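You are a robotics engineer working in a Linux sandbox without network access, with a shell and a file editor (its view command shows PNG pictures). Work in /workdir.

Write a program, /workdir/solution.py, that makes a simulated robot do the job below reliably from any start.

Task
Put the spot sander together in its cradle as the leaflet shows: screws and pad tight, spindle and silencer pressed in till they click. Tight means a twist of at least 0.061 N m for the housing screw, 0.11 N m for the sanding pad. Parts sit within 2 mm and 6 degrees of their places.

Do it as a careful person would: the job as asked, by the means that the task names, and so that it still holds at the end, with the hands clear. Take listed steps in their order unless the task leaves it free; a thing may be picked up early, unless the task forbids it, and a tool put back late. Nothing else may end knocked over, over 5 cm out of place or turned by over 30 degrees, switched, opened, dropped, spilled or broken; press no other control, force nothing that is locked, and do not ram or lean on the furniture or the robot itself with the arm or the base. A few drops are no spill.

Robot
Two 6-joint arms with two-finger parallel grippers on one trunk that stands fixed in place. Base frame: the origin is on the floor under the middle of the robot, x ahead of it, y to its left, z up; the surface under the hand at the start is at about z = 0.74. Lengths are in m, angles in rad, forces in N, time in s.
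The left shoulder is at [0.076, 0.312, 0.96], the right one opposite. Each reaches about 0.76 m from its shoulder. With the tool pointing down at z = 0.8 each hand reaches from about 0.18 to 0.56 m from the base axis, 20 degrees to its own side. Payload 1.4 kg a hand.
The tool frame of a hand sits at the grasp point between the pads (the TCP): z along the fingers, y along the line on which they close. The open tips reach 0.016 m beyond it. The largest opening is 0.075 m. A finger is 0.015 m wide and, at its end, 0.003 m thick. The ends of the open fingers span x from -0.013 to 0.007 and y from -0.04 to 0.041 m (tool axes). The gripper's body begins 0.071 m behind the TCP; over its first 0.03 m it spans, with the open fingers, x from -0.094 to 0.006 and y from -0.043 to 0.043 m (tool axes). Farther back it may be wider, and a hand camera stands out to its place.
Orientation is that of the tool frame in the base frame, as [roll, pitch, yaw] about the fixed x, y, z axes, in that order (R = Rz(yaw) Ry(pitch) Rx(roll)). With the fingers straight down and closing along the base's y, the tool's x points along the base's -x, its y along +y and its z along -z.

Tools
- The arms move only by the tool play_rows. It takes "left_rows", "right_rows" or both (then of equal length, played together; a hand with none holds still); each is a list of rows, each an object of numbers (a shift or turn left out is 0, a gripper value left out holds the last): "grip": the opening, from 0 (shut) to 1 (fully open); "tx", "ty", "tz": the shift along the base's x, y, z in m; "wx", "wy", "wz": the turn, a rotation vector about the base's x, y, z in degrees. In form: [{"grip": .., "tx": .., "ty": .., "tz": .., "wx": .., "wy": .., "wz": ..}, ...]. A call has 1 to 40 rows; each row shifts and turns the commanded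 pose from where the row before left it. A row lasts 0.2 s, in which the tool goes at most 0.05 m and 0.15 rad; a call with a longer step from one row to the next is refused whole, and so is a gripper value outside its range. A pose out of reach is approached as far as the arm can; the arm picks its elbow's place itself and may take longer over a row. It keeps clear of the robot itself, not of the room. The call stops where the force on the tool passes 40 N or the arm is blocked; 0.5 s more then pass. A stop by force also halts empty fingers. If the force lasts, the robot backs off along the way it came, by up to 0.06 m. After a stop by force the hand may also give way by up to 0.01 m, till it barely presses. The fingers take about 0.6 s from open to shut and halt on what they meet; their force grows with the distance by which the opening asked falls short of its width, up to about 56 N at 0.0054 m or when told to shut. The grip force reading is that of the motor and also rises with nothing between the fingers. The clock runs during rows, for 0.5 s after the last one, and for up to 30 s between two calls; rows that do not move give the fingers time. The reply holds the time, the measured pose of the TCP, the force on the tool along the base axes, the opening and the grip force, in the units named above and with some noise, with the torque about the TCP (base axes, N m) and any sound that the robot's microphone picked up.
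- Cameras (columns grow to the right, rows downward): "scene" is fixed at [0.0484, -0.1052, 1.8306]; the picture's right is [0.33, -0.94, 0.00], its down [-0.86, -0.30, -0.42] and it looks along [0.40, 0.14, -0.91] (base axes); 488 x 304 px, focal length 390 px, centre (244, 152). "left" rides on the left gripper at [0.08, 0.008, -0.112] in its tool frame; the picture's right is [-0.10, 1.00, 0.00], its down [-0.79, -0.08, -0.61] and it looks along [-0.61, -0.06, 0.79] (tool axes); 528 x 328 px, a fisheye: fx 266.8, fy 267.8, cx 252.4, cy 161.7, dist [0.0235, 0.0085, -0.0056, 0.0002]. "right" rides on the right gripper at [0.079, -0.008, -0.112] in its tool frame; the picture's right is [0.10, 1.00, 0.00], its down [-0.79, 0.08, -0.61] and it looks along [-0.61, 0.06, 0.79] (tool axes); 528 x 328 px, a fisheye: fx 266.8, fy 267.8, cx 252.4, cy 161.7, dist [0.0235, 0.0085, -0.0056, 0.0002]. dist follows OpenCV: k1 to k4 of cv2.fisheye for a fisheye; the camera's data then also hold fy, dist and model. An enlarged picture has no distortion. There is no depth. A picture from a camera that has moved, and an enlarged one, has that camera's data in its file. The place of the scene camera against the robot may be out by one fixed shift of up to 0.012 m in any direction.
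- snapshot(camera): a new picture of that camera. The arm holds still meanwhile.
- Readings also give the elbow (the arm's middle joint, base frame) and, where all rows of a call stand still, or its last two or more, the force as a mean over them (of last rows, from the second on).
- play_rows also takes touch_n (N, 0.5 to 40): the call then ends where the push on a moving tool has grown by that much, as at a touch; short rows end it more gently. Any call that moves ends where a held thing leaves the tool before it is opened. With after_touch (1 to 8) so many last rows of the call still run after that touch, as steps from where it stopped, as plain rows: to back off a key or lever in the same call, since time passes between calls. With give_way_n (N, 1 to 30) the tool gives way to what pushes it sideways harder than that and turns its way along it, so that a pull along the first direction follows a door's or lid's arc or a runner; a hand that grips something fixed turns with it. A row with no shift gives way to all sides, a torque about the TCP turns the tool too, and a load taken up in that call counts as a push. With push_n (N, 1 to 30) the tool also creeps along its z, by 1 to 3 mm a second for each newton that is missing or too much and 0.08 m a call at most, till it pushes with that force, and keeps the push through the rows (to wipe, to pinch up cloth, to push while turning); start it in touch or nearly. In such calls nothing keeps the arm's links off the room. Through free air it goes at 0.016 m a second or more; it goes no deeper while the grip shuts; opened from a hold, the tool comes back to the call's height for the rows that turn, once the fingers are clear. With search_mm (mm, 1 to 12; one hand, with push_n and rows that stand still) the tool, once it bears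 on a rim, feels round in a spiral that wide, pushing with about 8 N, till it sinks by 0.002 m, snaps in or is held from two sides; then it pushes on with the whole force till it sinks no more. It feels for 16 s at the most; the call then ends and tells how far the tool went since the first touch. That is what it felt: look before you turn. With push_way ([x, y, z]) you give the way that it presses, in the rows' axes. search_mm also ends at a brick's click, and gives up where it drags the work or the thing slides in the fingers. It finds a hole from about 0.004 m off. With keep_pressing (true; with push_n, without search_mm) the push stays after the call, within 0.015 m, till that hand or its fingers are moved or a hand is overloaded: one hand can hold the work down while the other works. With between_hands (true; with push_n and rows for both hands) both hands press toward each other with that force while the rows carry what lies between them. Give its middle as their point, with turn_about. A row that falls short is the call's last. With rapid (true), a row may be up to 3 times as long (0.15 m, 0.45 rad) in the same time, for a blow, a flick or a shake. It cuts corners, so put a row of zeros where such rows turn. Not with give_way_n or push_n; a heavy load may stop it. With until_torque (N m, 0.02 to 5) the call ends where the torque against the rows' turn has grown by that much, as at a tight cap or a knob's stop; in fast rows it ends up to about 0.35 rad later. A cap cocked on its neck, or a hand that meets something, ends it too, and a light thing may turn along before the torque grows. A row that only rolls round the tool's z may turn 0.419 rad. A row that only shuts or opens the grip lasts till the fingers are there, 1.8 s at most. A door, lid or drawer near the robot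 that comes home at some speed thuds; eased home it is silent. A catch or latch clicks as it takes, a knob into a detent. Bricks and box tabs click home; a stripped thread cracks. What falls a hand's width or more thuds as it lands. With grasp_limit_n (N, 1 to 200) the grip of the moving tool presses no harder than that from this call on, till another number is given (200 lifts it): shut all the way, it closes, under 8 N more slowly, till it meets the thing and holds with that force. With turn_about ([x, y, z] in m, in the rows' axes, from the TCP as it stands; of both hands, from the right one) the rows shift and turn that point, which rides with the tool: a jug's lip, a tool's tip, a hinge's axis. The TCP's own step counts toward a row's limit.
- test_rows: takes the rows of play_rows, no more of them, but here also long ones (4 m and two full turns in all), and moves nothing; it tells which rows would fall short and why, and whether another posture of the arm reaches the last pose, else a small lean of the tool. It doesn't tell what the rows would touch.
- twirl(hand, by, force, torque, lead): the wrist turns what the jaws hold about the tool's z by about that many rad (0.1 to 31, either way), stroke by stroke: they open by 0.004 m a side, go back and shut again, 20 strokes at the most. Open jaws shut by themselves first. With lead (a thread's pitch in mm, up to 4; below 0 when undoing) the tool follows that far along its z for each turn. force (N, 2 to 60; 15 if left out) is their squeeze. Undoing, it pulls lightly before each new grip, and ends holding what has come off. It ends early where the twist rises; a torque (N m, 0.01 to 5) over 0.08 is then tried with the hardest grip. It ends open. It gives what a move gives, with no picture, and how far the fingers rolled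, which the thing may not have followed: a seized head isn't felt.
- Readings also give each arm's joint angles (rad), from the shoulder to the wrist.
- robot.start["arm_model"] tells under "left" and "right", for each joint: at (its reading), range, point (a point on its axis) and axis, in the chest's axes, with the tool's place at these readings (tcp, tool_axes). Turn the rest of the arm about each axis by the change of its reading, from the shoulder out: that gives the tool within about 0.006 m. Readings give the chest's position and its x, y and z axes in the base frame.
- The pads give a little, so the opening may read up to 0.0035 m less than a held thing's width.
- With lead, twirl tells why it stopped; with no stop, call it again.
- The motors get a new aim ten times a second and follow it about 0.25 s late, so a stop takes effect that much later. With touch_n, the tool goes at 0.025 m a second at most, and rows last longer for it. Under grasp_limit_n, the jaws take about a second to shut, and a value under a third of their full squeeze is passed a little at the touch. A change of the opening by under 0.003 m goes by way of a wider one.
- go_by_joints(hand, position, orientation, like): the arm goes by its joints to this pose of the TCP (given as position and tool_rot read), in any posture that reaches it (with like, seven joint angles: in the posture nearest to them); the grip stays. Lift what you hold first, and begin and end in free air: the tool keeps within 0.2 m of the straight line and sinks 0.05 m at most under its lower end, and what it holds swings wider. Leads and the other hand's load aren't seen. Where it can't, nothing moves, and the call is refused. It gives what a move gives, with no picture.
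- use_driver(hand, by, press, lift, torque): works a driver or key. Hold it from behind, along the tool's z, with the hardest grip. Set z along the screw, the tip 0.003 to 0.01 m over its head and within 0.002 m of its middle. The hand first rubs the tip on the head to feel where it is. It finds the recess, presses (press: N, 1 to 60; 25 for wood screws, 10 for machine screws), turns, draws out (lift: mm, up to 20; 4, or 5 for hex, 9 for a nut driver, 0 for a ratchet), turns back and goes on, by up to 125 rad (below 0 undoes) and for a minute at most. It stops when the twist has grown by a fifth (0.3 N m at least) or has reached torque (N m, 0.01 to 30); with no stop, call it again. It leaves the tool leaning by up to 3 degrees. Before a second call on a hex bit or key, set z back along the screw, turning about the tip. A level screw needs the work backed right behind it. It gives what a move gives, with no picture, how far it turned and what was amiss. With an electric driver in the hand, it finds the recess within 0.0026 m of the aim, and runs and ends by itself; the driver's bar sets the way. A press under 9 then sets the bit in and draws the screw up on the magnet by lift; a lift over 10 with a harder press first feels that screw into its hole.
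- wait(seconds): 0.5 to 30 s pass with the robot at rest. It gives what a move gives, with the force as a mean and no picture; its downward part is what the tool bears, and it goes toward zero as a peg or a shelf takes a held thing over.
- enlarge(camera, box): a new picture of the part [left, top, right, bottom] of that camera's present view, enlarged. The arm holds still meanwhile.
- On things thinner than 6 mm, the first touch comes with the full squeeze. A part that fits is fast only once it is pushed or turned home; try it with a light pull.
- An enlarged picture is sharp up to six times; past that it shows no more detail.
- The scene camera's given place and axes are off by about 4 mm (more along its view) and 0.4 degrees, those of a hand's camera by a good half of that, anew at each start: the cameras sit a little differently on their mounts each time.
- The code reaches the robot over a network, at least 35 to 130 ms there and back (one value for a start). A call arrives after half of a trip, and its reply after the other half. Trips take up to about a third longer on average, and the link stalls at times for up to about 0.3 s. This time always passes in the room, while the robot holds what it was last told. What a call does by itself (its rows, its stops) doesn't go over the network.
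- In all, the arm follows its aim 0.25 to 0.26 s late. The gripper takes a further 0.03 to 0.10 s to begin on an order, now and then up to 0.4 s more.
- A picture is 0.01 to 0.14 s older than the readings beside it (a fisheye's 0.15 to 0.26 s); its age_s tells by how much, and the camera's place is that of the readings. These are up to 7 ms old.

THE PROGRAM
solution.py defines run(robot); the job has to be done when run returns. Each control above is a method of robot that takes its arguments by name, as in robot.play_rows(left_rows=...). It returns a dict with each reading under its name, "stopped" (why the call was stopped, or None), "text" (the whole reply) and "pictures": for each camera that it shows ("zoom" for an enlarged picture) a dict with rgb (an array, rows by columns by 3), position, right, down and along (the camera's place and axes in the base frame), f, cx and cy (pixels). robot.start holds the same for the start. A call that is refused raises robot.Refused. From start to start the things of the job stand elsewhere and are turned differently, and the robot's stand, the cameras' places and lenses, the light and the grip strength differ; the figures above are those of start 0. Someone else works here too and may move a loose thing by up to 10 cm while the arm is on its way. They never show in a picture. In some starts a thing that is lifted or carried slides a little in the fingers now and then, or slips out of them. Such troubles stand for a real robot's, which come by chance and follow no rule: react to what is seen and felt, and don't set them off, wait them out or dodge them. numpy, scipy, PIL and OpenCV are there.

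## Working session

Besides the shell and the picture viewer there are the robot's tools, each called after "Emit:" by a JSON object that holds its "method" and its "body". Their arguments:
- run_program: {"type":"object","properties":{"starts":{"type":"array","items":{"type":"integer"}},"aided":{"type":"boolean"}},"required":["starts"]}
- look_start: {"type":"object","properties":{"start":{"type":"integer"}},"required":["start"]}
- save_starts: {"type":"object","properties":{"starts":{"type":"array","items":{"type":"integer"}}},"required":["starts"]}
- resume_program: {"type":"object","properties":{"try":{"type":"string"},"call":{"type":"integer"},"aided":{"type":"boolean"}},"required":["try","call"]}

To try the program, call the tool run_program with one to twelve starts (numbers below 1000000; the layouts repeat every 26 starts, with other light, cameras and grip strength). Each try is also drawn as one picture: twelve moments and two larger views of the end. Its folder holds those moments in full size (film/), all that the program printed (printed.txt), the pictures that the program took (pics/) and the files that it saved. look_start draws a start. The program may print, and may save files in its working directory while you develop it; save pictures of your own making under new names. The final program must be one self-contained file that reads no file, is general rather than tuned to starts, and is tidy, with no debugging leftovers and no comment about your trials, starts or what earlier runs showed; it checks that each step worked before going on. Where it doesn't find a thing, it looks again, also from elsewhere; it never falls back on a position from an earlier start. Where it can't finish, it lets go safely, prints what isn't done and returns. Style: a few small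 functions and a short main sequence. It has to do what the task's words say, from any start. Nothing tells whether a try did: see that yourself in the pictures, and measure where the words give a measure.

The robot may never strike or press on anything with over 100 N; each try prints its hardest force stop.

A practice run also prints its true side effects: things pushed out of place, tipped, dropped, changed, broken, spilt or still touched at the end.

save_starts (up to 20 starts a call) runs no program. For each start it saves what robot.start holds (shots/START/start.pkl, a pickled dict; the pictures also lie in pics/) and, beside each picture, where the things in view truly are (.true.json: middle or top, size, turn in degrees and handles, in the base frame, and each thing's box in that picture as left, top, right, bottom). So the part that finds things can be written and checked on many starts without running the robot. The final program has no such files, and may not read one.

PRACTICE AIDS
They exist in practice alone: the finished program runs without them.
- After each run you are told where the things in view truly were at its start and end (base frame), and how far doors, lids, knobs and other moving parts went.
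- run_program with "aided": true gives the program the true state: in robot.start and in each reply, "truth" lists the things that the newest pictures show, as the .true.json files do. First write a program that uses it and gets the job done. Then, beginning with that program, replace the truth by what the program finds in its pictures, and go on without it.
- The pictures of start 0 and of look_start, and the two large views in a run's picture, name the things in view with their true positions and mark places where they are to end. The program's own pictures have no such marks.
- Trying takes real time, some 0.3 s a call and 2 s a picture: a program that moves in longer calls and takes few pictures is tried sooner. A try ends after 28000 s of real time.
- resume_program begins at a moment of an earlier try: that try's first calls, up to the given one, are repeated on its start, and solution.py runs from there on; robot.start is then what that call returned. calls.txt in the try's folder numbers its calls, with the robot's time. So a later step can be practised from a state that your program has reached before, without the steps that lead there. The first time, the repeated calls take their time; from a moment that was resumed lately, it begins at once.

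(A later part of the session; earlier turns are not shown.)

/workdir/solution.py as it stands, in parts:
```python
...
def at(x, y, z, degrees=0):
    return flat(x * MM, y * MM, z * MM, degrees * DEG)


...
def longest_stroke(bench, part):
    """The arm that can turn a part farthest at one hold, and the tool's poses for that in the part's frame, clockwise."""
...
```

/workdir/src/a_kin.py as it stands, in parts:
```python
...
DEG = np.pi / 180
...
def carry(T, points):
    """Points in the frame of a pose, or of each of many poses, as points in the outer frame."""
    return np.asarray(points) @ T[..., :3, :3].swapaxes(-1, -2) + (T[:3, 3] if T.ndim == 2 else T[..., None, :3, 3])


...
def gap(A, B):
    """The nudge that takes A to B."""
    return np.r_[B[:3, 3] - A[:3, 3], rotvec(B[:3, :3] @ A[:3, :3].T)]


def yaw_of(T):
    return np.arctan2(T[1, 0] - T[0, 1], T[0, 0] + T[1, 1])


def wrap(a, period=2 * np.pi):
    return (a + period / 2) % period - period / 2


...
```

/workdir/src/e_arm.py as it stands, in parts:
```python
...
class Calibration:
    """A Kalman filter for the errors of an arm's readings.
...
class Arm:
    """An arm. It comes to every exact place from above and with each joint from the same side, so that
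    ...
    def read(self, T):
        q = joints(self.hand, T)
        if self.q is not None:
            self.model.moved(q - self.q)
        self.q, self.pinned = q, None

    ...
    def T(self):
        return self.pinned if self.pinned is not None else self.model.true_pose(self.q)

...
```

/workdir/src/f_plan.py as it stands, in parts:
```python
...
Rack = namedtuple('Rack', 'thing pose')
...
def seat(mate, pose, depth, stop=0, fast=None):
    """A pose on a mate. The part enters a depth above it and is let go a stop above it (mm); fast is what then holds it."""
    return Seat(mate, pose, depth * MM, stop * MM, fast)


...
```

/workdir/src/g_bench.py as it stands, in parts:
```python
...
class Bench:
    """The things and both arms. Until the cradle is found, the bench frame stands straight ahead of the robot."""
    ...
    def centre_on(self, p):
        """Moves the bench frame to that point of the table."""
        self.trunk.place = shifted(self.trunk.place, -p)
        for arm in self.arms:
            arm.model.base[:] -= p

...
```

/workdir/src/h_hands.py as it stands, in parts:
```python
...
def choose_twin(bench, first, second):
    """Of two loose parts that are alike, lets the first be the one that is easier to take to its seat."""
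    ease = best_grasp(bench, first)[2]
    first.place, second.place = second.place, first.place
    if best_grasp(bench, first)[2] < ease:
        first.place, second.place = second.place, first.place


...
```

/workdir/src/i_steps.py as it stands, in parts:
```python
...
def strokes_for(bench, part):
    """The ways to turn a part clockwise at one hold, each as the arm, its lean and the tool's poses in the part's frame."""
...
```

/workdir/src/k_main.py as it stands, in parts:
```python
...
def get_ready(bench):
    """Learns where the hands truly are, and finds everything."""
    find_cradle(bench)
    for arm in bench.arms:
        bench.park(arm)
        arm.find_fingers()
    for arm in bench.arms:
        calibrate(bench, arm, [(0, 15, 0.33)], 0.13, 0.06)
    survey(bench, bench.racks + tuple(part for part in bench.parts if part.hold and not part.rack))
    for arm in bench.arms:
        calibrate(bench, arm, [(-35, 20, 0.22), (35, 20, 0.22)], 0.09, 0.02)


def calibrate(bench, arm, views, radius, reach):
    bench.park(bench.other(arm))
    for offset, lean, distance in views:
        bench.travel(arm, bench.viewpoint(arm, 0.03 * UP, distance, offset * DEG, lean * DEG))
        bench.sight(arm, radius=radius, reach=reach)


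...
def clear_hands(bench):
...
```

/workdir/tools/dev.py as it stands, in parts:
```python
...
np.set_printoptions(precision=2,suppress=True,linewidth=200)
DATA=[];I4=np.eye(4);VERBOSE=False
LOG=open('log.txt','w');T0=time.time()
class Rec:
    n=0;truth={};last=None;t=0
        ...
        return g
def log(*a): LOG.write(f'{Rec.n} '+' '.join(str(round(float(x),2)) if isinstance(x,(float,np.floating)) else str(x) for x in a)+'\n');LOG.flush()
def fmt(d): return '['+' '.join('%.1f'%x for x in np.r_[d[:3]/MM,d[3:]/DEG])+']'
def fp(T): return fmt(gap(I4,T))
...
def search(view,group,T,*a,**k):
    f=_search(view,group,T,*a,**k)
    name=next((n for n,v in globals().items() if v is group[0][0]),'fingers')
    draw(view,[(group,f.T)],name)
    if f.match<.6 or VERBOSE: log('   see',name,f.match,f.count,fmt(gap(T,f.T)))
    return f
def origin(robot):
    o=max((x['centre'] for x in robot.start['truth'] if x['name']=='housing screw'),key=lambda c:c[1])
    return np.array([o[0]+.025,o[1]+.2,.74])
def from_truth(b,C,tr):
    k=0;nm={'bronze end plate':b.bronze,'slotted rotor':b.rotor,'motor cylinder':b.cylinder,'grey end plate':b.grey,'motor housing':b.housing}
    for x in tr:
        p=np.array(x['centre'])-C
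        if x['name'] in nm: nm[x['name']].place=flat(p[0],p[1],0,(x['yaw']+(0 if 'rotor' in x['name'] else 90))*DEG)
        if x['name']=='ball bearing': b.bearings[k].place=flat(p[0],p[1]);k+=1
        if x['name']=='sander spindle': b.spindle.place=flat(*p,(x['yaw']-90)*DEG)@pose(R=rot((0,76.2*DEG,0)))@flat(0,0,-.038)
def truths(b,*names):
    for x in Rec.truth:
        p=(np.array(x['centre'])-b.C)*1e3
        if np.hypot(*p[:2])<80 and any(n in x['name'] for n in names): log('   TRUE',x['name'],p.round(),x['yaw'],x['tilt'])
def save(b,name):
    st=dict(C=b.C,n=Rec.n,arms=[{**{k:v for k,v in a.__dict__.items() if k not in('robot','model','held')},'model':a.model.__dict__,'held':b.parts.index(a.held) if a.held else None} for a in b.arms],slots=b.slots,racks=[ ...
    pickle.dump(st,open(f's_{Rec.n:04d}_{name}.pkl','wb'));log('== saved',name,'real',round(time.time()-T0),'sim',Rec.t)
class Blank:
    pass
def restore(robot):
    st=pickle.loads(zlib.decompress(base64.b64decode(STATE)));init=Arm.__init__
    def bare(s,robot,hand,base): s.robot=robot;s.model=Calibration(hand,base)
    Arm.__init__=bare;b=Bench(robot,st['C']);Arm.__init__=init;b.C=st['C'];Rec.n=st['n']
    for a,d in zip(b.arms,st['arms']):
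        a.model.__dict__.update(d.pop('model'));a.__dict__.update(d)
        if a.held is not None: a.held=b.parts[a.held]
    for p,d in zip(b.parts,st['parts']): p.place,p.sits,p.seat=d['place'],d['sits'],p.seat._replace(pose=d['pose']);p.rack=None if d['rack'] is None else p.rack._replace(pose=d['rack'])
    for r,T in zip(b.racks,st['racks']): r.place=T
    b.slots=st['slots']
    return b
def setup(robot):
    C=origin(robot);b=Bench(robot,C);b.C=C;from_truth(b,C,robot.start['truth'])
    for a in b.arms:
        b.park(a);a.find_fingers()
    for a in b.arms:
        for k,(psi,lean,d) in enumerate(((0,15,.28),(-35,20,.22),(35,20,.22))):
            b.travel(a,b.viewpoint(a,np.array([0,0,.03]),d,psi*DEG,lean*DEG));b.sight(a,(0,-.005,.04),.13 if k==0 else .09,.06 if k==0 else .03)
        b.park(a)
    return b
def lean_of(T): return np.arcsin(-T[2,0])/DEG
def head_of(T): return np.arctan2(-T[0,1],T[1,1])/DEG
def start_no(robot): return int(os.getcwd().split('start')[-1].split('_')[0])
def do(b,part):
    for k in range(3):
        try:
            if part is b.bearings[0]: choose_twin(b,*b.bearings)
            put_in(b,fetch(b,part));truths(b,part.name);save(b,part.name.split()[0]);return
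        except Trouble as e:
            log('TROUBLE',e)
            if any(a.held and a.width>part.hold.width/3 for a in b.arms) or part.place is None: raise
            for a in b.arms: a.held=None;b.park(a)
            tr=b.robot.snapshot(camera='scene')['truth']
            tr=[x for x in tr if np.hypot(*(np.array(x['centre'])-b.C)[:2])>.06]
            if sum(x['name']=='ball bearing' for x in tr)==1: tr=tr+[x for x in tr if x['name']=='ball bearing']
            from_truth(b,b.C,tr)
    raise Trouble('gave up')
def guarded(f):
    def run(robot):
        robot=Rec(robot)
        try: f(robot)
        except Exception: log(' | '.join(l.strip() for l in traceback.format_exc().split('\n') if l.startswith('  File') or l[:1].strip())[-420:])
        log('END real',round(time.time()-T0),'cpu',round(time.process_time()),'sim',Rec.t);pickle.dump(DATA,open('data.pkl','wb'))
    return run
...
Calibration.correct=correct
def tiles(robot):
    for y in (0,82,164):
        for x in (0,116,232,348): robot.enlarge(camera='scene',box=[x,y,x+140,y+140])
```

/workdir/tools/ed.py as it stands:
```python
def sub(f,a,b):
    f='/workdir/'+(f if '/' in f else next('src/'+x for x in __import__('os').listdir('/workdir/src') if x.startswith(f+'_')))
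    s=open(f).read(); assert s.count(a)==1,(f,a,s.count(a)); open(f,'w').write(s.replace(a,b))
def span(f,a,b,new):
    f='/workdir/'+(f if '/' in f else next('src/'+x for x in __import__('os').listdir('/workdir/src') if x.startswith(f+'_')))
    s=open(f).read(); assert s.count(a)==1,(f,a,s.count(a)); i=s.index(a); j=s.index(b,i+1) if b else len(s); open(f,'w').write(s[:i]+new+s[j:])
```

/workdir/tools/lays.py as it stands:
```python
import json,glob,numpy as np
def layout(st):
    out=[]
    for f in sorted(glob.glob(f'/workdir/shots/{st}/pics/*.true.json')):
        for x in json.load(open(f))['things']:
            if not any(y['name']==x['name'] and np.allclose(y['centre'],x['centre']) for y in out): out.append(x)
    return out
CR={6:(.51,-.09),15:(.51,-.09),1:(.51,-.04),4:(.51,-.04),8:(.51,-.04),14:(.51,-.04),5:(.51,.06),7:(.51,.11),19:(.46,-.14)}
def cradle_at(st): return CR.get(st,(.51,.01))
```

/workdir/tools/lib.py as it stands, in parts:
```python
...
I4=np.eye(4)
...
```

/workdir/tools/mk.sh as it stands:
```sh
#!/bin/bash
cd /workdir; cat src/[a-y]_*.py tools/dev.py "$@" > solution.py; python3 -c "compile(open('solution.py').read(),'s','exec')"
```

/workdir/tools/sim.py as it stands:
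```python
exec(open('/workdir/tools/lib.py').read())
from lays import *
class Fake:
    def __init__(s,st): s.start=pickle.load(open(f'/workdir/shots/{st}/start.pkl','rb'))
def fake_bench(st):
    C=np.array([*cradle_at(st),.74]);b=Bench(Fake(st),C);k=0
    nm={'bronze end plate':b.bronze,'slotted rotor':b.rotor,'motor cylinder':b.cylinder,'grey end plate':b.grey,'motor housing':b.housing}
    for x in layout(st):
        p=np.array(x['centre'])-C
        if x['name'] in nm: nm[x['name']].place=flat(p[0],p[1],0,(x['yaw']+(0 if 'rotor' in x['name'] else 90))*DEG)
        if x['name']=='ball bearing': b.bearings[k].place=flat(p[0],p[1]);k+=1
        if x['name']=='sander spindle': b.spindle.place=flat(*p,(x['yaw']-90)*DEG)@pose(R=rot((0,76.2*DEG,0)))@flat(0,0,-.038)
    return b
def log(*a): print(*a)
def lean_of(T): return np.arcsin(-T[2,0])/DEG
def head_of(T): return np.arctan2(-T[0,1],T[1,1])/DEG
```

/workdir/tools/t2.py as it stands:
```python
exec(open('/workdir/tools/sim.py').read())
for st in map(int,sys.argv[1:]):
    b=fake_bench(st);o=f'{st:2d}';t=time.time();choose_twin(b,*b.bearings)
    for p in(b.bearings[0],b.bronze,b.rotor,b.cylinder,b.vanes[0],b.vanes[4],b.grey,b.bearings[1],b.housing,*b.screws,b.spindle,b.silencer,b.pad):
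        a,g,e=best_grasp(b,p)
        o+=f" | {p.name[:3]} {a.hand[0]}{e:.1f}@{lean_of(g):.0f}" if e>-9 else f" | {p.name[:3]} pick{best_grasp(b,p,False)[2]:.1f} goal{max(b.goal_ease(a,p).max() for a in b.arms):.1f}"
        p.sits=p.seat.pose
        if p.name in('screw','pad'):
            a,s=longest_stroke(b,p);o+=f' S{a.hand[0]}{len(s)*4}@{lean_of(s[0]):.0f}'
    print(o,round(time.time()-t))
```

```bash
cd /workdir; python3 - <<'E'
exec(open('/workdir/tools/ed.py').read())
span('k','def run(robot):',None,'''def steps_of(bench):
    """The leaflet's steps, each with its name."""
    steps = [('finding the parts', partial(get_ready, bench))]
    steps += [(f'fitting the {part.name}', partial(mount, bench, part)) for part in bench.parts[1:-3]]
    steps += [('tightening a screw', partial(tighten, bench, screw, 20, 56, 0.12)) for screw in bench.screws]
    steps += [(f'fitting the {part.name}', partial(mount, bench, part)) for part in bench.parts[-3:]]
    return steps + [('tightening the pad', partial(tighten, bench, bench.pad, 8, 12, 0.2))]


def run(robot):
    bench = Bench(robot)
    steps = steps_of(bench)
    try:
        while steps:
            steps[0][1]()
            steps.pop(0)
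    except Trouble as trouble:
        print(f'Stopped, as {trouble}. Not done:', '; '.join(name for name, _ in steps))
    clear_hands(bench)
''')
sub('k',"""        calibrate(bench, arm, [(-35, 20, 0.22), (35, 20, 0.22)], 0.09, 0.02)
""","""        calibrate(bench, arm, [(-35, 20, 0.22), (35, 20, 0.22)], 0.09, 0.02)
    choose_twin(bench, *bench.bearings)
""")
span('tools/dev.py','def origin(robot):','def lean_of(T)','''def origin(robot):
    if not robot.start.get('truth'): return None
    o=max((x['centre'] for x in robot.start['truth'] if x['name']=='housing screw'),key=lambda c:c[1])
    return np.array([o[0]+.025,o[1]+.2,.74])
def truths(b,*names):
    if getattr(b,'C',None) is None: return
    for x in Rec.truth:
        p=(np.array(x['centre'])-b.C)*1e3
        if np.hypot(*p[:2])<80 and any(n.split()[-1] in x['name'] for n in names): log('   TRUE',x['name'],p.round(),x['yaw'],x['tilt'])
TRUE_NAMES={'bronze plate':'bronze end plate','rotor':'slotted rotor','cylinder':'motor cylinder','grey plate':'grey end plate','housing':'motor housing','first bearing':'ball bearing','second bearing':'ball bearing','spindle':'sander spindle'}
def errors(b,tr):
    o=[]
    for p in b.parts:
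        if p.name in TRUE_NAMES and p.T is not None:
            c=carry(p.T,p.shape.middle);xs=[x for x in tr if x['name']==TRUE_NAMES[p.name]]
            if not xs: o.append(f'{p.name[:5]} notruth');continue
            x=min(xs,key=lambda x:np.linalg.norm((x['centre']-b.C-c)[:2]));d=(x['centre']-b.C-c)*1e3
            a=wrap((x['yaw']+(0 if p is b.rotor else 90))*DEG-yaw_of(p.T),p.period)/DEG if p.period else wrap((x['yaw']-90)*DEG-np.arctan2(p.T[1,2],p.T[0,2]))/DEG if p is b.spindle else 0
            o.append(f'{p.name[:5]} {d[0]:.0f},{d[1]:.0f},{a:.0f}')
    for r,t in zip(b.racks,((60,240),(-25,-300),(80,-290))):
        if r.T is not None: d=t-r.T[:2,3]*1e3;o.append(f'{r.name[:4]}R {d[0]:.0f},{d[1]:.0f},{yaw_of(r.T)/DEG:.0f}')
    log('ERRORS',' | '.join(o))
def save(b,name,k):
    th=b.fixtures+b.parts;ix=lambda t:next(i for i,x in enumerate(th) if x is t);rk=lambda r:r and (ix(r.thing),r.pose)
    st=dict(C=b.C,n=Rec.n,k=k,busy=b.arms.index(b.busy),arms=[{**{k:v for k,v in a.__dict__.items() if k not in('robot','model','held')},'model':a.model.__dict__,'held':ix(a.held) if a.held else None} for a in b.arms],things=[dict(place=p.place,sits=p.sits,pose=p.seat.pose if p in b.parts else None,rack=rk(p.rack)) for p in th])
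    pickle.dump(st,open(f's_{Rec.n:04d}_{k:02d}_{name}.pkl','wb'));log('== saved',k,name,'real',round(time.time()-T0),'sim',Rec.t)
def restore(robot):
    st=pickle.loads(zlib.decompress(base64.b64decode(STATE)));init=Arm.__init__
    def bare(s,robot,hand,base): s.robot=robot;s.hand=hand;s.model=Calibration(hand,base)
    Arm.__init__=bare;b=Bench(robot);Arm.__init__=init;b.C=st['C'];Rec.n=st['n'];th=b.fixtures+b.parts;b.busy=b.arms[st['busy']]
    for a,d in zip(b.arms,st['arms']):
        a.model.__dict__.update(d.pop('model'));a.__dict__.update(d)
        if a.held is not None: a.held=th[a.held]
    for p,d in zip(th,st['things']):
        p.place,p.sits,p.rack=d['place'],d['sits'],d['rack'] and Rack(th[d['rack'][0]],d['rack'][1])
        if d['pose'] is not None: p.seat=p.seat._replace(pose=d['pose'])
    return b,st['k']+1
STATE=None;LAST=99
def job(robot):
    if STATE: b,first=restore(robot)
    else: b,first=Bench(robot),0;b.C=origin(robot)
    steps=steps_of(b)
    try:
        for k in range(first,min(len(steps),LAST+1)):
            log('=====',k,steps[k][0]);steps[k][1]()
            if k==0 and b.C is not None: errors(b,robot.start['truth'])
            if k: truths(b,steps[k][0])
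            save(b,steps[k][0].split()[-1],k)
    except Trouble as t: log('STOPPED',t);print('stopped:',k,t)
    clear_hands(b)
_from_above=from_above
def from_above(*a,**k):
    v=_from_above(*a,**k);cv2.imwrite(f'top{Rec.n:04d}.png',v.rgb[...,::-1]);DATA.append(('top',Rec.n,v.T.copy(),v.f,v.centre,a[1]));v.quiet=True
    return v
''')
span('tools/dev.py','def do(b,part):','def guarded','')
span('tools/dev.py','def tiles(robot):',None,'run=guarded(job)\n')
sub('tools/dev.py',"""    name=next(""","""    if getattr(view,'quiet',0): return f
    name=next(""")
span('tools/sim.py','def fake_bench','    nm=','''def fake_bench(st):
    C=np.array([*cradle_at(st),.74]);b=Bench(Fake(st));b.centre_on(C-AHEAD);k=0
    for r,t in zip(b.racks,((60,240),(-25,-300),(80,-290))): r.place=at(*t,0)
''')
sub('tools/sim.py',"def log(*a)","VERBOSE=False\ndef fp(T): return fmt(gap(I4,T))\ndef log(*a)")
sub('tools/t2.py',"a,s=longest_stroke(b,p);","a,_,s=max(strokes_for(b,p),key=lambda way: len(way[2]) - 8 * abs(way[1]));")
E
tools/mk.sh && (python3 tools/t2.py 0 1 2 3 4 5 6 7 8 9 & python3 tools/t2.py 10 11 12 13 14 15 16 17 18 19; wait)
```

```text
 0 | fir r0.7@18 | bro l0.9@18 | rot l0.9@24 | cyl l0.7@30 | van l0.8@18 | van l0.8@18 | gre r0.9@18 | sec r1.1@18 | hou pick0.9 goal0.8 | scr r0.5@30 Sl128@30 | scr r1.0@18 Sr168@30 | scr r0.3@30 Sl68@24 | spi r-0.3@60 | sil r1.2@12 | pad r0.9@24 Sl148@42 11
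 1 | fir r0.9@12 | bro r0.8@24 | rot l0.9@24 | cyl r0.3@-6 | van l0.7@24 | van l0.7@24 | gre r1.1@12 | sec r1.0@24 | hou r1.1@18 | scr r0.8@24 Sl124@42 | scr r1.0@18 Sr184@30 | scr r0.8@24 Sr52@24 | spi r0.4@36 | sil r1.2@12 | pad r1.0@18 Sr160@42 11
 2 | fir r0.7@18 | bro r0.9@18 | rot l1.1@18 | cyl l1.1@18 | van l0.8@18 | van l0.8@18 | gre r0.2@18 | sec l1.1@18 | hou r0.3@-24 | scr r0.5@30 Sl128@30 | scr r1.0@18 Sr168@30 | scr r0.3@30 Sl68@24 | spi pick-inf goal0.8 | sil r1.2@12 | pad r0.9@24 Sl148@42 11
 3 | fir r0.7@18 | bro l0.1@36 | rot l0.7@30 | cyl l0.9@18 | van l0.8@18 | van l0.8@18 | gre l1.0@18 | sec l1.1@18 | hou r0.9@24 | scr r0.5@30 Sl128@30 | scr r1.0@18 Sr168@30 | scr r0.3@30 Sl68@24 | spi r0.4@36 | sil r1.2@12 | pad r0.9@24 Sl148@42 10
 4 | fir l0.6@24 | bro r1.0@12 | rot r0.9@24 | cyl l0.8@24 | van l0.7@24 | van l0.7@24 | gre r-1.9@12 | sec r1.0@24 | hou r0.9@18 | scr r0.8@24 Sl124@42 | scr r1.0@18 Sr184@30 | scr r0.8@24 Sr52@24 | spi r-0.2@60 | sil r1.2@12 | pad r1.0@18 Sr160@42 10
 5 | fir l0.9@12 | bro pick0.8 goal0.8 | rot l1.0@18 | cyl l1.1@12 | van l0.9@12 | van l0.9@12 | gre l1.0@12 | sec r0.8@24 | hou r0.7@30 | scr l0.5@36 Sl132@30 | scr r0.9@24 Sr152@48 | scr r0.0@36 Sl80@24 | spi r-0.1@54 | sil r1.1@18 | pad r0.7@30 Sl164@30 10
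 6 | fir r0.9@12 | bro r-1.1@42 | rot r1.0@18 | cyl r0.5@36 | van l0.6@30 | van l0.6@30 | gre r1.0@12 | sec r1.2@12 | hou r1.1@12 | scr r1.0@18 Sl120@48 | scr r1.0@18 Sr192@30 | scr r1.0@18 Sr92@12 | spi r0.3@36 | sil r1.2@12 | pad r1.0@18 Sr172@12 11
 7 | fir l0.9@12 | bro l0.8@6 | rot l1.1@12 | cyl l1.2@12 | van l0.9@12 | van l0.9@12 | gre l1.2@12 | sec l0.6@36 | hou pick1.0 goal1.0 | scr l0.8@24 Sl132@30 | scr r0.7@30 Sl144@30 | scr l0.3@36 Sl96@12 | spi r-0.3@60 | sil r0.9@24 | pad r0.6@36 Sl200@12 12
 8 | fir r0.9@12 | bro l0.7@24 | rot l0.9@24 | cyl l0.9@24 | van l0.7@24 | van l0.7@24 | gre r1.2@12 | sec r1.1@18 | hou r0.8@24 | scr r0.8@24 Sl124@42 | scr r1.0@18 Sr184@30 | scr r0.8@24 Sr52@24 | spi r-0.3@60 | sil r1.2@12 | pad r1.0@18 Sr160@42 11
 9 | fir r0.7@18 | bro l-0.4@48 | rot l1.0@18 | cyl l0.9@18 | van l0.8@18 | van l0.8@18 | gre l1.1@18 | sec l1.1@18 | hou r0.3@-24 | scr r0.5@30 Sl128@30 | scr r1.0@18 Sr168@30 | scr r0.3@30 Sl68@24 | spi l0.1@42 | sil r1.2@12 | pad r0.9@24 Sl148@42 10
10 | fir l0.7@18 | bro l0.9@18 | rot l1.0@18 | cyl l1.1@18 | van l0.8@18 | van l0.8@18 | gre r1.1@18 | sec l1.1@18 | hou r0.7@24 | scr r0.5@30 Sl128@30 | scr r1.0@18 Sr168@30 | scr r0.3@30 Sl68@24 | spi r-0.4@66 | sil r1.2@12 | pad r0.9@24 Sl148@42 11
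11 | fir r0.7@18 | bro l0.6@24 | rot l1.1@18 | cyl l-1.0@54 | van l0.8@18 | van l0.8@18 | gre r-1.1@30 | sec l1.1@18 | hou r0.9@24 | scr r0.5@30 Sl128@30 | scr r1.0@18 Sr168@30 | scr r0.3@30 Sl68@24 | spi r0.3@36 | sil r1.2@12 | pad r0.9@24 Sl148@42 10
12 | fir r0.7@18 | bro l0.7@18 | rot l1.1@18 | cyl l1.1@18 | van l0.8@18 | van l0.8@18 | gre r0.8@24 | sec r1.1@18 | hou r0.9@24 | scr r0.5@30 Sl128@30 | scr r1.0@18 Sr168@30 | scr r0.3@30 Sl68@24 | spi r-0.2@60 | sil r1.2@12 | pad r0.9@24 Sl148@42 10
13 | fir r0.7@18 | bro l0.7@18 | rot l0.9@24 | cyl l0.3@-18 | van l0.8@18 | van l0.8@18 | gre r0.5@30 | sec l1.1@18 | hou r0.9@24 | scr r0.5@30 Sl128@30 | scr r1.0@18 Sr168@30 | scr r0.3@30 Sl68@24 | spi r-0.1@-36 | sil r1.2@12 | pad r0.9@24 Sl148@42 9
14 | fir r0.9@12 | bro l0.8@24 | rot r1.2@12 | cyl l0.8@24 | van l0.7@24 | van l0.7@24 | gre r1.0@12 | sec l1.0@24 | hou r1.0@18 | scr r0.8@24 Sl124@42 | scr r1.0@18 Sr184@30 | scr r0.8@24 Sr52@24 | spi r0.1@-36 | sil r1.2@12 | pad r1.0@18 Sr160@42 12
15 | fir r0.9@12 | bro r0.9@12 | rot r0.7@30 | cyl r0.7@12 | van l0.6@30 | van l0.6@30 | gre r1.0@12 | sec l0.8@30 | hou r1.0@12 | scr r1.0@18 Sl120@48 | scr r1.0@18 Sr192@30 | scr r1.0@18 Sr92@12 | spi r-0.5@72 | sil r1.2@12 | pad r1.0@18 Sr172@12 11
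16 | fir r0.7@18 | bro l0.9@18 | rot r0.5@36 | cyl l1.0@18 | van l0.8@18 | van l0.8@18 | gre r0.9@18 | sec l1.1@18 | hou l1.0@18 | scr r0.5@30 Sl128@30 | scr r1.0@18 Sr168@30 | scr r0.3@30 Sl68@24 | spi r-1.9@-60 | sil r1.2@12 | pad r0.9@24 Sl148@42 12
17 | fir r0.7@18 | bro l0.7@18 | rot l1.1@18 | cyl r1.0@18 | van l0.8@18 | van l0.8@18 | gre l-0.6@-12 | sec l1.1@18 | hou pick1.0 goal0.8 | scr r0.5@30 Sl128@30 | scr r1.0@18 Sr168@30 | scr r0.3@30 Sl68@24 | spi r0.3@42 | sil r1.2@12 | pad r0.9@24 Sl148@42 12
18 | fir r0.7@18 | bro l-1.3@30 | rot l1.1@18 | cyl l1.0@18 | van l0.8@18 | van l0.8@18 | gre r1.1@18 | sec r1.1@18 | hou r0.9@24 | scr r0.5@30 Sl128@30 | scr r1.0@18 Sr168@30 | scr r0.3@30 Sl68@24 | spi r0.3@42 | sil r1.2@12 | pad r0.9@24 Sl148@42 10
19 | fir r1.0@0 | bro r0.8@24 | rot r1.2@12 | cyl l0.7@30 | van r0.7@24 | van l0.6@30 | gre r1.0@6 | sec l0.8@30 | hou r1.1@12 | scr r1.1@12 Sr160@0 | scr r1.0@18 Sr196@30 | scr r1.1@12 Sr172@0 | spi r0.3@36 | sil r1.2@12 | pad r1.1@12 Sr240@0 12
```

```bash
cd /workdir; echo "LAST=0" > tools/x9.py; tools/mk.sh tools/x9.py; python3 tools/t4.py 2>&1 | grep -A6 "^2 \|^16 " | cut -c1-220
```

```text
2 spindle at [  63.96 -389.97   13.99] axis [ 0.82 -0.51  0.24] C (0.51, 0.01)
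   left r 0.852 bearing -53 best slack -1.518 reach ok 0 hold ok 0
   right r 0.520 bearing -9 best slack 1.091 reach ok 26 hold ok 0
      fine: reach 113 best room -0.353346693770646 lean 10 head -25 [(np.float64(-0.4), 'key')]
7 spindle at [  96.03 -178.04   13.99] axis [-0.5   0.83  0.24] C (0.51, 0.11)
   left r 0.658 bearing -34 best slack 1.016 reach ok 45 hold ok 0
      fine: reach 291 best room 4.14306421179143 lean 21 head -65 []
--
16 spindle at [  16.04 -134.98   13.99] axis [-0.86 -0.46  0.24] C (0.51, 0.01)
   left r 0.631 bearing -42 best slack 0.775 reach ok 28 hold ok 9
      fine: reach 186 best room 5.556305857967713 lean 23 head -145 []
   right r 0.498 bearing 21 best slack 1.294 reach ok 129 hold ok 14
      fine: reach 819 best room 5.24558589528442 lean 19 head 35 []
```

Emit:
{"method": "run_program", "body": {"starts": [0,2,5,7,11,15,16,19], "aided": true}}

```text
start 0: the program ran to its end; ended at 87 s after 45 calls; force stops 0; side effects: none; picture: runs/021_start0/film.png
truly, at the start (base frame, m): ball bearing middle [0.324, 0.17, 0.744], turned 142.0 degrees; ball bearing middle [0.562, -0.151, 0.744], turned -36.0 degrees; bronze end plate middle [0.512, 0.108, 0.744], turned -149.0 degrees; slotted rotor middle [0.586, 0.084, 0.751], turned -70.0 degrees; motor cylinder middle [0.67, 0.258, 0.75], turned -108.0 degrees; grey end plate middle [0.382, -0.239, 0.744], turned 5.0 degrees; motor housing middle [0.578, -0.467, 0.768], turned 14.0 degrees; housing screw middle [0.485, -0.19, 0.777], turned -90.0 degrees; housing screw middle [0.485, -0.222, 0.777], turned -90.0 degrees; housing screw middle [0.485, -0.254, 0.777], turned -90.0 degrees; sander spindle middle [0.351, -0.112, 0.754], turned 113.0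 degrees; exhaust silencer middle [0.485, -0.292, 0.79], turned -90.0 degrees; sanding pad middle [0.59, -0.235, 0.789], turned -90.0 degrees; tee handle hex key middle [0.589, -0.333, 0.806], turned -90.0 degrees
truly, at the end (base frame, m): ball bearing middle [0.324, 0.17, 0.744], turned 142.0 degrees; ball bearing middle [0.562, -0.151, 0.744], turned -36.0 degrees; bronze end plate middle [0.512, 0.108, 0.744], turned -149.0 degrees; slotted rotor middle [0.586, 0.084, 0.751], turned -70.0 degrees; motor cylinder middle [0.67, 0.258, 0.75], turned -108.0 degrees; rotor vane middle [0.57, 0.318, 0.757], turned 0.0 degrees; rotor vane middle [0.57, 0.284, 0.757], turned 0.0 degrees; rotor vane middle [0.57, 0.25, 0.757], turned 0.0 degrees; rotor vane middle [0.57, 0.216, 0.757], turned 0.0 degrees; rotor vane middle [0.57, 0.182, 0.757], turned 0.0 degrees; grey end plate middle [0.382, -0.239, 0.744], turned 5.0 degrees; motor housing middle [0.578, -0.467, 0.768], turned 14.0 degrees; housing screw middle [0.485, -0.19, 0.777], turned -90.0 degrees; housing screw middle [0.485, -0.222, 0.777], turned -90.0 degrees; housing screw middle [0.485, -0.254, 0.777], turned -90.0 degrees; sander spindle middle [0.351, -0.112, 0.754], turned 113.0 degrees

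start 2: the program ran to its end; ended at 93 s after 45 calls; force stops 0; side effects: none; picture: runs/021_start2/film.png
truly, at the start (base frame, m): ball bearing middle [0.384, 0.149, 0.744], turned 22.0 degrees; ball bearing middle [0.322, 0.05, 0.744], turned 34.0 degrees; bronze end plate middle [0.403, 0.0, 0.744], turned -16.0 degrees; slotted rotor middle [0.466, 0.149, 0.751], turned 128.0 degrees; motor cylinder middle [0.456, 0.368, 0.75], turned -48.0 degrees; rotor vane middle [0.57, 0.318, 0.757], turned 0.0 degrees; rotor vane middle [0.57, 0.284, 0.757], turned 0.0 degrees; grey end plate middle [0.552, -0.167, 0.744], turned -174.0 degrees; motor housing middle [0.426, -0.434, 0.768], turned 37.0 degrees; housing screw middle [0.485, -0.19, 0.777], turned -90.0 degrees; housing screw middle [0.485, -0.222, 0.777], turned -90.0 degrees; housing screw middle [0.485, -0.254, 0.777], turned -90.0 degrees; sander spindle middle [0.574, -0.38, 0.754], turned 58.0 degrees; exhaust silencer middle [0.485, -0.292, 0.79], turned -90.0 degrees; sanding pad middle [0.59, -0.235, 0.789], turned -90.0 degrees; sander head middle [0.51, -0.029, 0.782], turned -90.0 degrees
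truly, at the end (base frame, m): ball bearing middle [0.384, 0.149, 0.744], turned 22.0 degrees; ball bearing middle [0.322, 0.05, 0.744], turned 34.0 degrees; bronze end plate middle [0.403, 0.0, 0.744], turned -16.0 degrees; slotted rotor middle [0.466, 0.149, 0.751], turned 128.0 degrees; motor cylinder middle [0.456, 0.368, 0.75], turned -48.0 degrees; rotor vane middle [0.57, 0.318, 0.757], turned 0.0 degrees; rotor vane middle [0.57, 0.284, 0.757], turned 0.0 degrees; rotor vane middle [0.57, 0.25, 0.757], turned 0.0 degrees; rotor vane middle [0.57, 0.216, 0.757], turned 0.0 degrees; rotor vane middle [0.57, 0.182, 0.757], turned 0.0 degrees; grey end plate middle [0.552, -0.167, 0.744], turned -174.0 degrees; motor housing middle [0.426, -0.434, 0.768], turned 37.0 degrees; housing screw middle [0.485, -0.19, 0.777], turned -90.0 degrees; housing screw middle [0.485, -0.222, 0.777], turned -90.0 degrees; housing screw middle [0.485, -0.254, 0.777], turned -90.0 degrees; sander spindle middle [0.574, -0.38, 0.754], turned 58.0 degrees

start 5: the program ran to its end; ended at 89 s after 45 calls; force stops 0; side effects: none; picture: runs/021_start5/film.png
truly, at the start (base frame, m): ball bearing middle [0.464, 0.328, 0.744], turned 63.0 degrees; ball bearing middle [0.361, -0.436, 0.744], turned -169.0 degrees; bronze end plate middle [0.653, 0.313, 0.744], turned 147.0 degrees; slotted rotor middle [0.573, 0.154, 0.751], turned -93.0 degrees; motor cylinder middle [0.393, 0.212, 0.75], turned -26.0 degrees; rotor vane middle [0.57, 0.368, 0.757], turned 0.0 degrees; rotor vane middle [0.57, 0.334, 0.757], turned 0.0 degrees; grey end plate middle [0.335, 0.033, 0.744], turned 105.0 degrees; motor housing middle [0.608, -0.391, 0.768], turned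 -102.0 degrees; housing screw middle [0.485, -0.14, 0.777], turned -90.0 degrees; housing screw middle [0.485, -0.172, 0.777], turned -90.0 degrees; housing screw middle [0.485, -0.204, 0.777], turned -90.0 degrees; sander spindle middle [0.378, -0.278, 0.754], turned 148.0 degrees; exhaust silencer middle [0.485, -0.242, 0.79], turned -90.0 degrees; sanding pad middle [0.59, -0.185, 0.789], turned -90.0 degrees; tee handle hex key middle [0.589, -0.283, 0.806], turned -90.0 degrees
truly, at the end (base frame, m): ball bearing middle [0.464, 0.328, 0.744], turned 63.0 degrees; ball bearing middle [0.361, -0.436, 0.744], turned -169.0 degrees; bronze end plate middle [0.653, 0.313, 0.744], turned 147.0 degrees; slotted rotor middle [0.573, 0.154, 0.751], turned -93.0 degrees; motor cylinder middle [0.393, 0.212, 0.75], turned -26.0 degrees; rotor vane middle [0.57, 0.368, 0.757], turned 0.0 degrees; rotor vane middle [0.57, 0.334, 0.757], turned 0.0 degrees; rotor vane middle [0.57, 0.3, 0.757], turned 0.0 degrees; rotor vane middle [0.57, 0.266, 0.757], turned 0.0 degrees; rotor vane middle [0.57, 0.232, 0.757], turned 0.0 degrees; grey end plate middle [0.335, 0.033, 0.744], turned 105.0 degrees; motor housing middle [0.608, -0.391, 0.768], turned -102.0 degrees; housing screw middle [0.485, -0.14, 0.777], turned -90.0 degrees; housing screw middle [0.485, -0.172, 0.777], turned -90.0 degrees; housing screw middle [0.485, -0.204, 0.777], turned -90.0 degrees; sander spindle middle [0.378, -0.278, 0.754], turned 148.0 degrees

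start 7: the program ran to its end; ended at 80 s after 45 calls; force stops 0; side effects: none; picture: runs/021_start7/film.png
truly, at the start (base frame, m): ball bearing middle [0.485, 0.455, 0.744], turned -178.0 degrees; ball bearing middle [0.629, 0.029, 0.744], turned 109.0 degrees; bronze end plate middle [0.35, 0.357, 0.744], turned 141.0 degrees; slotted rotor middle [0.306, 0.251, 0.751], turned -91.0 degrees; motor cylinder middle [0.413, -0.003, 0.75], turned -115.0 degrees; rotor vane middle [0.57, 0.418, 0.757], turned 0.0 degrees; grey end plate middle [0.295, 0.043, 0.744], turned -138.0 degrees; motor housing middle [0.369, -0.179, 0.768], turned 78.0 degrees; housing screw middle [0.485, -0.09, 0.777], turned -90.0 degrees; housing screw middle [0.485, -0.122, 0.777], turned -90.0 degrees; housing screw middle [0.485, -0.154, 0.777], turned -90.0 degrees; sander spindle middle [0.606, -0.068, 0.754], turned -149.0 degrees; exhaust silencer middle [0.485, -0.192, 0.79], turned -90.0 degrees; sanding pad middle [0.59, -0.135, 0.789], turned -90.0 degrees; tee handle hex key middle [0.589, -0.233, 0.806], turned -90.0 degrees
truly, at the end (base frame, m): ball bearing middle [0.485, 0.455, 0.744], turned -178.0 degrees; ball bearing middle [0.629, 0.029, 0.744], turned 109.0 degrees; bronze end plate middle [0.35, 0.357, 0.744], turned 141.0 degrees; slotted rotor middle [0.306, 0.251, 0.751], turned -91.0 degrees; motor cylinder middle [0.413, -0.003, 0.75], turned -115.0 degrees; rotor vane middle [0.57, 0.418, 0.757], turned 0.0 degrees; rotor vane middle [0.57, 0.384, 0.757], turned 0.0 degrees; rotor vane middle [0.57, 0.35, 0.757], turned 0.0 degrees; rotor vane middle [0.57, 0.316, 0.757], turned 0.0 degrees; rotor vane middle [0.57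, 0.282, 0.757], turned 0.0 degrees; grey end plate middle [0.295, 0.043, 0.744], turned -138.0 degrees; motor housing middle [0.369, -0.179, 0.768], turned 78.0 degrees; housing screw middle [0.485, -0.09, 0.777], turned -90.0 degrees; housing screw middle [0.485, -0.122, 0.777], turned -90.0 degrees; housing screw middle [0.485, -0.154, 0.777], turned -90.0 degrees; sander spindle middle [0.606, -0.068, 0.754], turned -149.0 degrees

start 11: the program ran to its end; ended at 97 s after 45 calls; force stops 0; side effects: none; picture: runs/021_start11/film.png
truly, at the start (base frame, m): ball bearing middle [0.482, 0.117, 0.744], turned 22.0 degrees; ball bearing middle [0.324, 0.126, 0.744], turned -35.0 degrees; bronze end plate middle [0.364, -0.006, 0.744], turned 112.0 degrees; slotted rotor middle [0.467, 0.341, 0.751], turned 130.0 degrees; motor cylinder middle [0.748, 0.265, 0.75], turned -165.0 degrees; grey end plate middle [0.6, -0.055, 0.744], turned -75.0 degrees; motor housing middle [0.379, -0.413, 0.768], turned -71.0 degrees; housing screw middle [0.485, -0.19, 0.777], turned -90.0 degrees; housing screw middle [0.485, -0.222, 0.777], turned -90.0 degrees; housing screw middle [0.485, -0.254, 0.777], turned -90.0 degrees; sander spindle middle [0.347, -0.303, 0.754], turned -171.0 degrees; exhaust silencer middle [0.485, -0.292, 0.79], turned -90.0 degrees; sanding pad middle [0.59, -0.235, 0.789], turned -90.0 degrees; tee handle hex key middle [0.589, -0.333, 0.806], turned -90.0 degrees
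truly, at the end (base frame, m): ball bearing middle [0.482, 0.117, 0.744], turned 22.0 degrees; ball bearing middle [0.324, 0.126, 0.744], turned -35.0 degrees; bronze end plate middle [0.364, -0.006, 0.744], turned 112.0 degrees; slotted rotor middle [0.467, 0.341, 0.751], turned 130.0 degrees; motor cylinder middle [0.748, 0.265, 0.75], turned -165.0 degrees; rotor vane middle [0.57, 0.318, 0.757], turned 0.0 degrees; rotor vane middle [0.57, 0.284, 0.757], turned 0.0 degrees; rotor vane middle [0.57, 0.25, 0.757], turned 0.0 degrees; rotor vane middle [0.57, 0.216, 0.757], turned 0.0 degrees; rotor vane middle [0.57, 0.182, 0.757], turned 0.0 degrees; grey end plate middle [0.6, -0.055, 0.744], turned -75.0 degrees; motor housing middle [0.379, -0.413, 0.768], turned -71.0 degrees; housing screw middle [0.485, -0.19, 0.777], turned -90.0 degrees; housing screw middle [0.485, -0.222, 0.777], turned -90.0 degrees; housing screw middle [0.485, -0.254, 0.777], turned -90.0 degrees; sander spindle middle [0.347, -0.303, 0.754], turned -171.0 degrees

start 15: the program ran to its end; ended at 84 s after 45 calls; force stops 0; side effects: none; picture: runs/021_start15/film.png
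truly, at the start (base frame, m): ball bearing middle [0.501, 0.24, 0.744], turned 160.0 degrees; ball bearing middle [0.424, -0.242, 0.744], turned -125.0 degrees; bronze end plate middle [0.409, 0.086, 0.744], turned 169.0 degrees; slotted rotor middle [0.517, 0.059, 0.751], turned 56.0 degrees; motor cylinder middle [0.415, -0.138, 0.75], turned 38.0 degrees; grey end plate middle [0.329, -0.133, 0.744], turned 96.0 degrees; motor housing middle [0.373, -0.416, 0.768], turned 88.0 degrees; housing screw middle [0.485, -0.29, 0.777], turned -90.0 degrees; housing screw middle [0.485, -0.322, 0.777], turned -90.0 degrees; housing screw middle [0.485, -0.354, 0.777], turned -90.0 degrees; sander spindle middle [0.395, -0.556, 0.754], turned 45.0 degrees; exhaust silencer middle [0.485, -0.392, 0.79], turned -90.0 degrees; sanding pad middle [0.59, -0.335, 0.789], turned -90.0 degrees; tee handle hex key middle [0.589, -0.433, 0.806], turned -90.0 degrees
truly, at the end (base frame, m): ball bearing middle [0.501, 0.24, 0.744], turned 160.0 degrees; ball bearing middle [0.424, -0.242, 0.744], turned -125.0 degrees; bronze end plate middle [0.409, 0.086, 0.744], turned 169.0 degrees; slotted rotor middle [0.517, 0.059, 0.751], turned 56.0 degrees; motor cylinder middle [0.415, -0.138, 0.75], turned 38.0 degrees; rotor vane middle [0.57, 0.218, 0.757], turned 0.0 degrees; rotor vane middle [0.57, 0.184, 0.757], turned 0.0 degrees; rotor vane middle [0.57, 0.15, 0.757], turned 0.0 degrees; rotor vane middle [0.57, 0.116, 0.757], turned 0.0 degrees; rotor vane middle [0.57, 0.082, 0.757], turned 0.0 degrees; grey end plate middle [0.329, -0.133, 0.744], turned 96.0 degrees; motor housing middle [0.373, -0.416, 0.768], turned 88.0 degrees; housing screw middle [0.485, -0.29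, 0.777], turned -90.0 degrees; housing screw middle [0.485, -0.322, 0.777], turned -90.0 degrees; housing screw middle [0.485, -0.354, 0.777], turned -90.0 degrees; sander spindle middle [0.395, -0.556, 0.754], turned 45.0 degrees

start 16: the program ran to its end; ended at 87 s after 45 calls; force stops 0; side effects: none; picture: runs/021_start16/film.png
truly, at the start (base frame, m): ball bearing middle [0.325, 0.034, 0.744], turned 20.0 degrees; ball bearing middle [0.401, -0.061, 0.744], turned -14.0 degrees; bronze end plate middle [0.522, 0.419, 0.744], turned 25.0 degrees; slotted rotor middle [0.627, -0.024, 0.751], turned -145.0 degrees; motor cylinder middle [0.493, 0.261, 0.75], turned -173.0 degrees; grey end plate middle [0.334, -0.277, 0.744], turned 129.0 degrees; motor housing middle [0.346, -0.146, 0.768], turned -118.0 degrees; housing screw middle [0.485, -0.19, 0.777], turned -90.0 degrees; housing screw middle [0.485, -0.222, 0.777], turned -90.0 degrees; housing screw middle [0.485, -0.254, 0.777], turned -90.0 degrees; sander spindle middle [0.526, -0.125, 0.754], turned -62.0 degrees; exhaust silencer middle [0.485, -0.292, 0.79], turned -90.0 degrees; sanding pad middle [0.59, -0.235, 0.789], turned -90.0 degrees; tee handle hex key middle [0.589, -0.333, 0.806], turned -90.0 degrees
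truly, at the end (base frame, m): ball bearing middle [0.325, 0.034, 0.744], turned 20.0 degrees; ball bearing middle [0.401, -0.061, 0.744], turned -14.0 degrees; bronze end plate middle [0.522, 0.419, 0.744], turned 25.0 degrees; slotted rotor middle [0.627, -0.024, 0.751], turned -145.0 degrees; motor cylinder middle [0.493, 0.261, 0.75], turned -173.0 degrees; rotor vane middle [0.57, 0.318, 0.757], turned 0.0 degrees; rotor vane middle [0.57, 0.284, 0.757], turned 0.0 degrees; rotor vane middle [0.57, 0.25, 0.757], turned 0.0 degrees; rotor vane middle [0.57, 0.216, 0.757], turned 0.0 degrees; rotor vane middle [0.57, 0.182, 0.757], turned 0.0 degrees; grey end plate middle [0.334, -0.277, 0.744], turned 129.0 degrees; motor housing middle [0.346, -0.146, 0.768], turned -118.0 degrees; housing screw middle [0.485, -0.19, 0.777], turned -90.0 degrees; housing screw middle [0.485, -0.222, 0.777], turned -90.0 degrees; housing screw middle [0.485, -0.254, 0.777], turned -90.0 degrees; sander spindle middle [0.526, -0.125, 0.754], turned -62.0 degrees

start 19: the program ran to its end; ended at 85 s after 45 calls; force stops 0; side effects: none; picture: runs/021_start19/film.png
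truly, at the start (base frame, m): ball bearing middle [0.573, 0.178, 0.744], turned -4.0 degrees; ball bearing middle [0.281, -0.225, 0.744], turned 81.0 degrees; bronze end plate middle [0.4, 0.157, 0.744], turned -83.0 degrees; slotted rotor middle [0.278, -0.032, 0.751], turned 176.0 degrees; motor cylinder middle [0.47, 0.256, 0.75], turned -88.0 degrees; rotor vane middle [0.52, 0.168, 0.757], turned 0.0 degrees; rotor vane middle [0.52, 0.134, 0.757], turned 0.0 degrees; grey end plate middle [0.553, -0.237, 0.744], turned -87.0 degrees; motor housing middle [0.316, -0.517, 0.768], turned -25.0 degrees; housing screw middle [0.435, -0.34, 0.777], turned -90.0 degrees; housing screw middle [0.435, -0.372, 0.777], turned -90.0 degrees; housing screw middle [0.435, -0.404, 0.777], turned -90.0 degrees; sander spindle middle [0.312, -0.315, 0.754], turned -160.0 degrees; exhaust silencer middle [0.435, -0.442, 0.79], turned -90.0 degrees; sanding pad middle [0.54, -0.385, 0.789], turned -90.0 degrees; sander head middle [0.46, -0.179, 0.782], turned -90.0 degrees
truly, at the end (base frame, m): ball bearing middle [0.573, 0.178, 0.744], turned -4.0 degrees; ball bearing middle [0.281, -0.225, 0.744], turned 81.0 degrees; bronze end plate middle [0.4, 0.157, 0.744], turned -83.0 degrees; slotted rotor middle [0.278, -0.032, 0.751], turned 176.0 degrees; motor cylinder middle [0.47, 0.256, 0.75], turned -88.0 degrees; rotor vane middle [0.52, 0.168, 0.757], turned 0.0 degrees; rotor vane middle [0.52, 0.134, 0.757], turned 0.0 degrees; rotor vane middle [0.52, 0.1, 0.757], turned 0.0 degrees; rotor vane middle [0.52, 0.066, 0.757], turned 0.0 degrees; rotor vane middle [0.52, 0.032, 0.757], turned 0.0 degrees; grey end plate middle [0.553, -0.237, 0.744], turned -87.0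 degrees; motor housing middle [0.316, -0.517, 0.768], turned -25.0 degrees; housing screw middle [0.435, -0.34, 0.777], turned -90.0 degrees; housing screw middle [0.435, -0.372, 0.777], turned -90.0 degrees; housing screw middle [0.435, -0.404, 0.777], turned -90.0 degrees; sander spindle middle [0.312, -0.315, 0.754], turned -160.0 degrees
```

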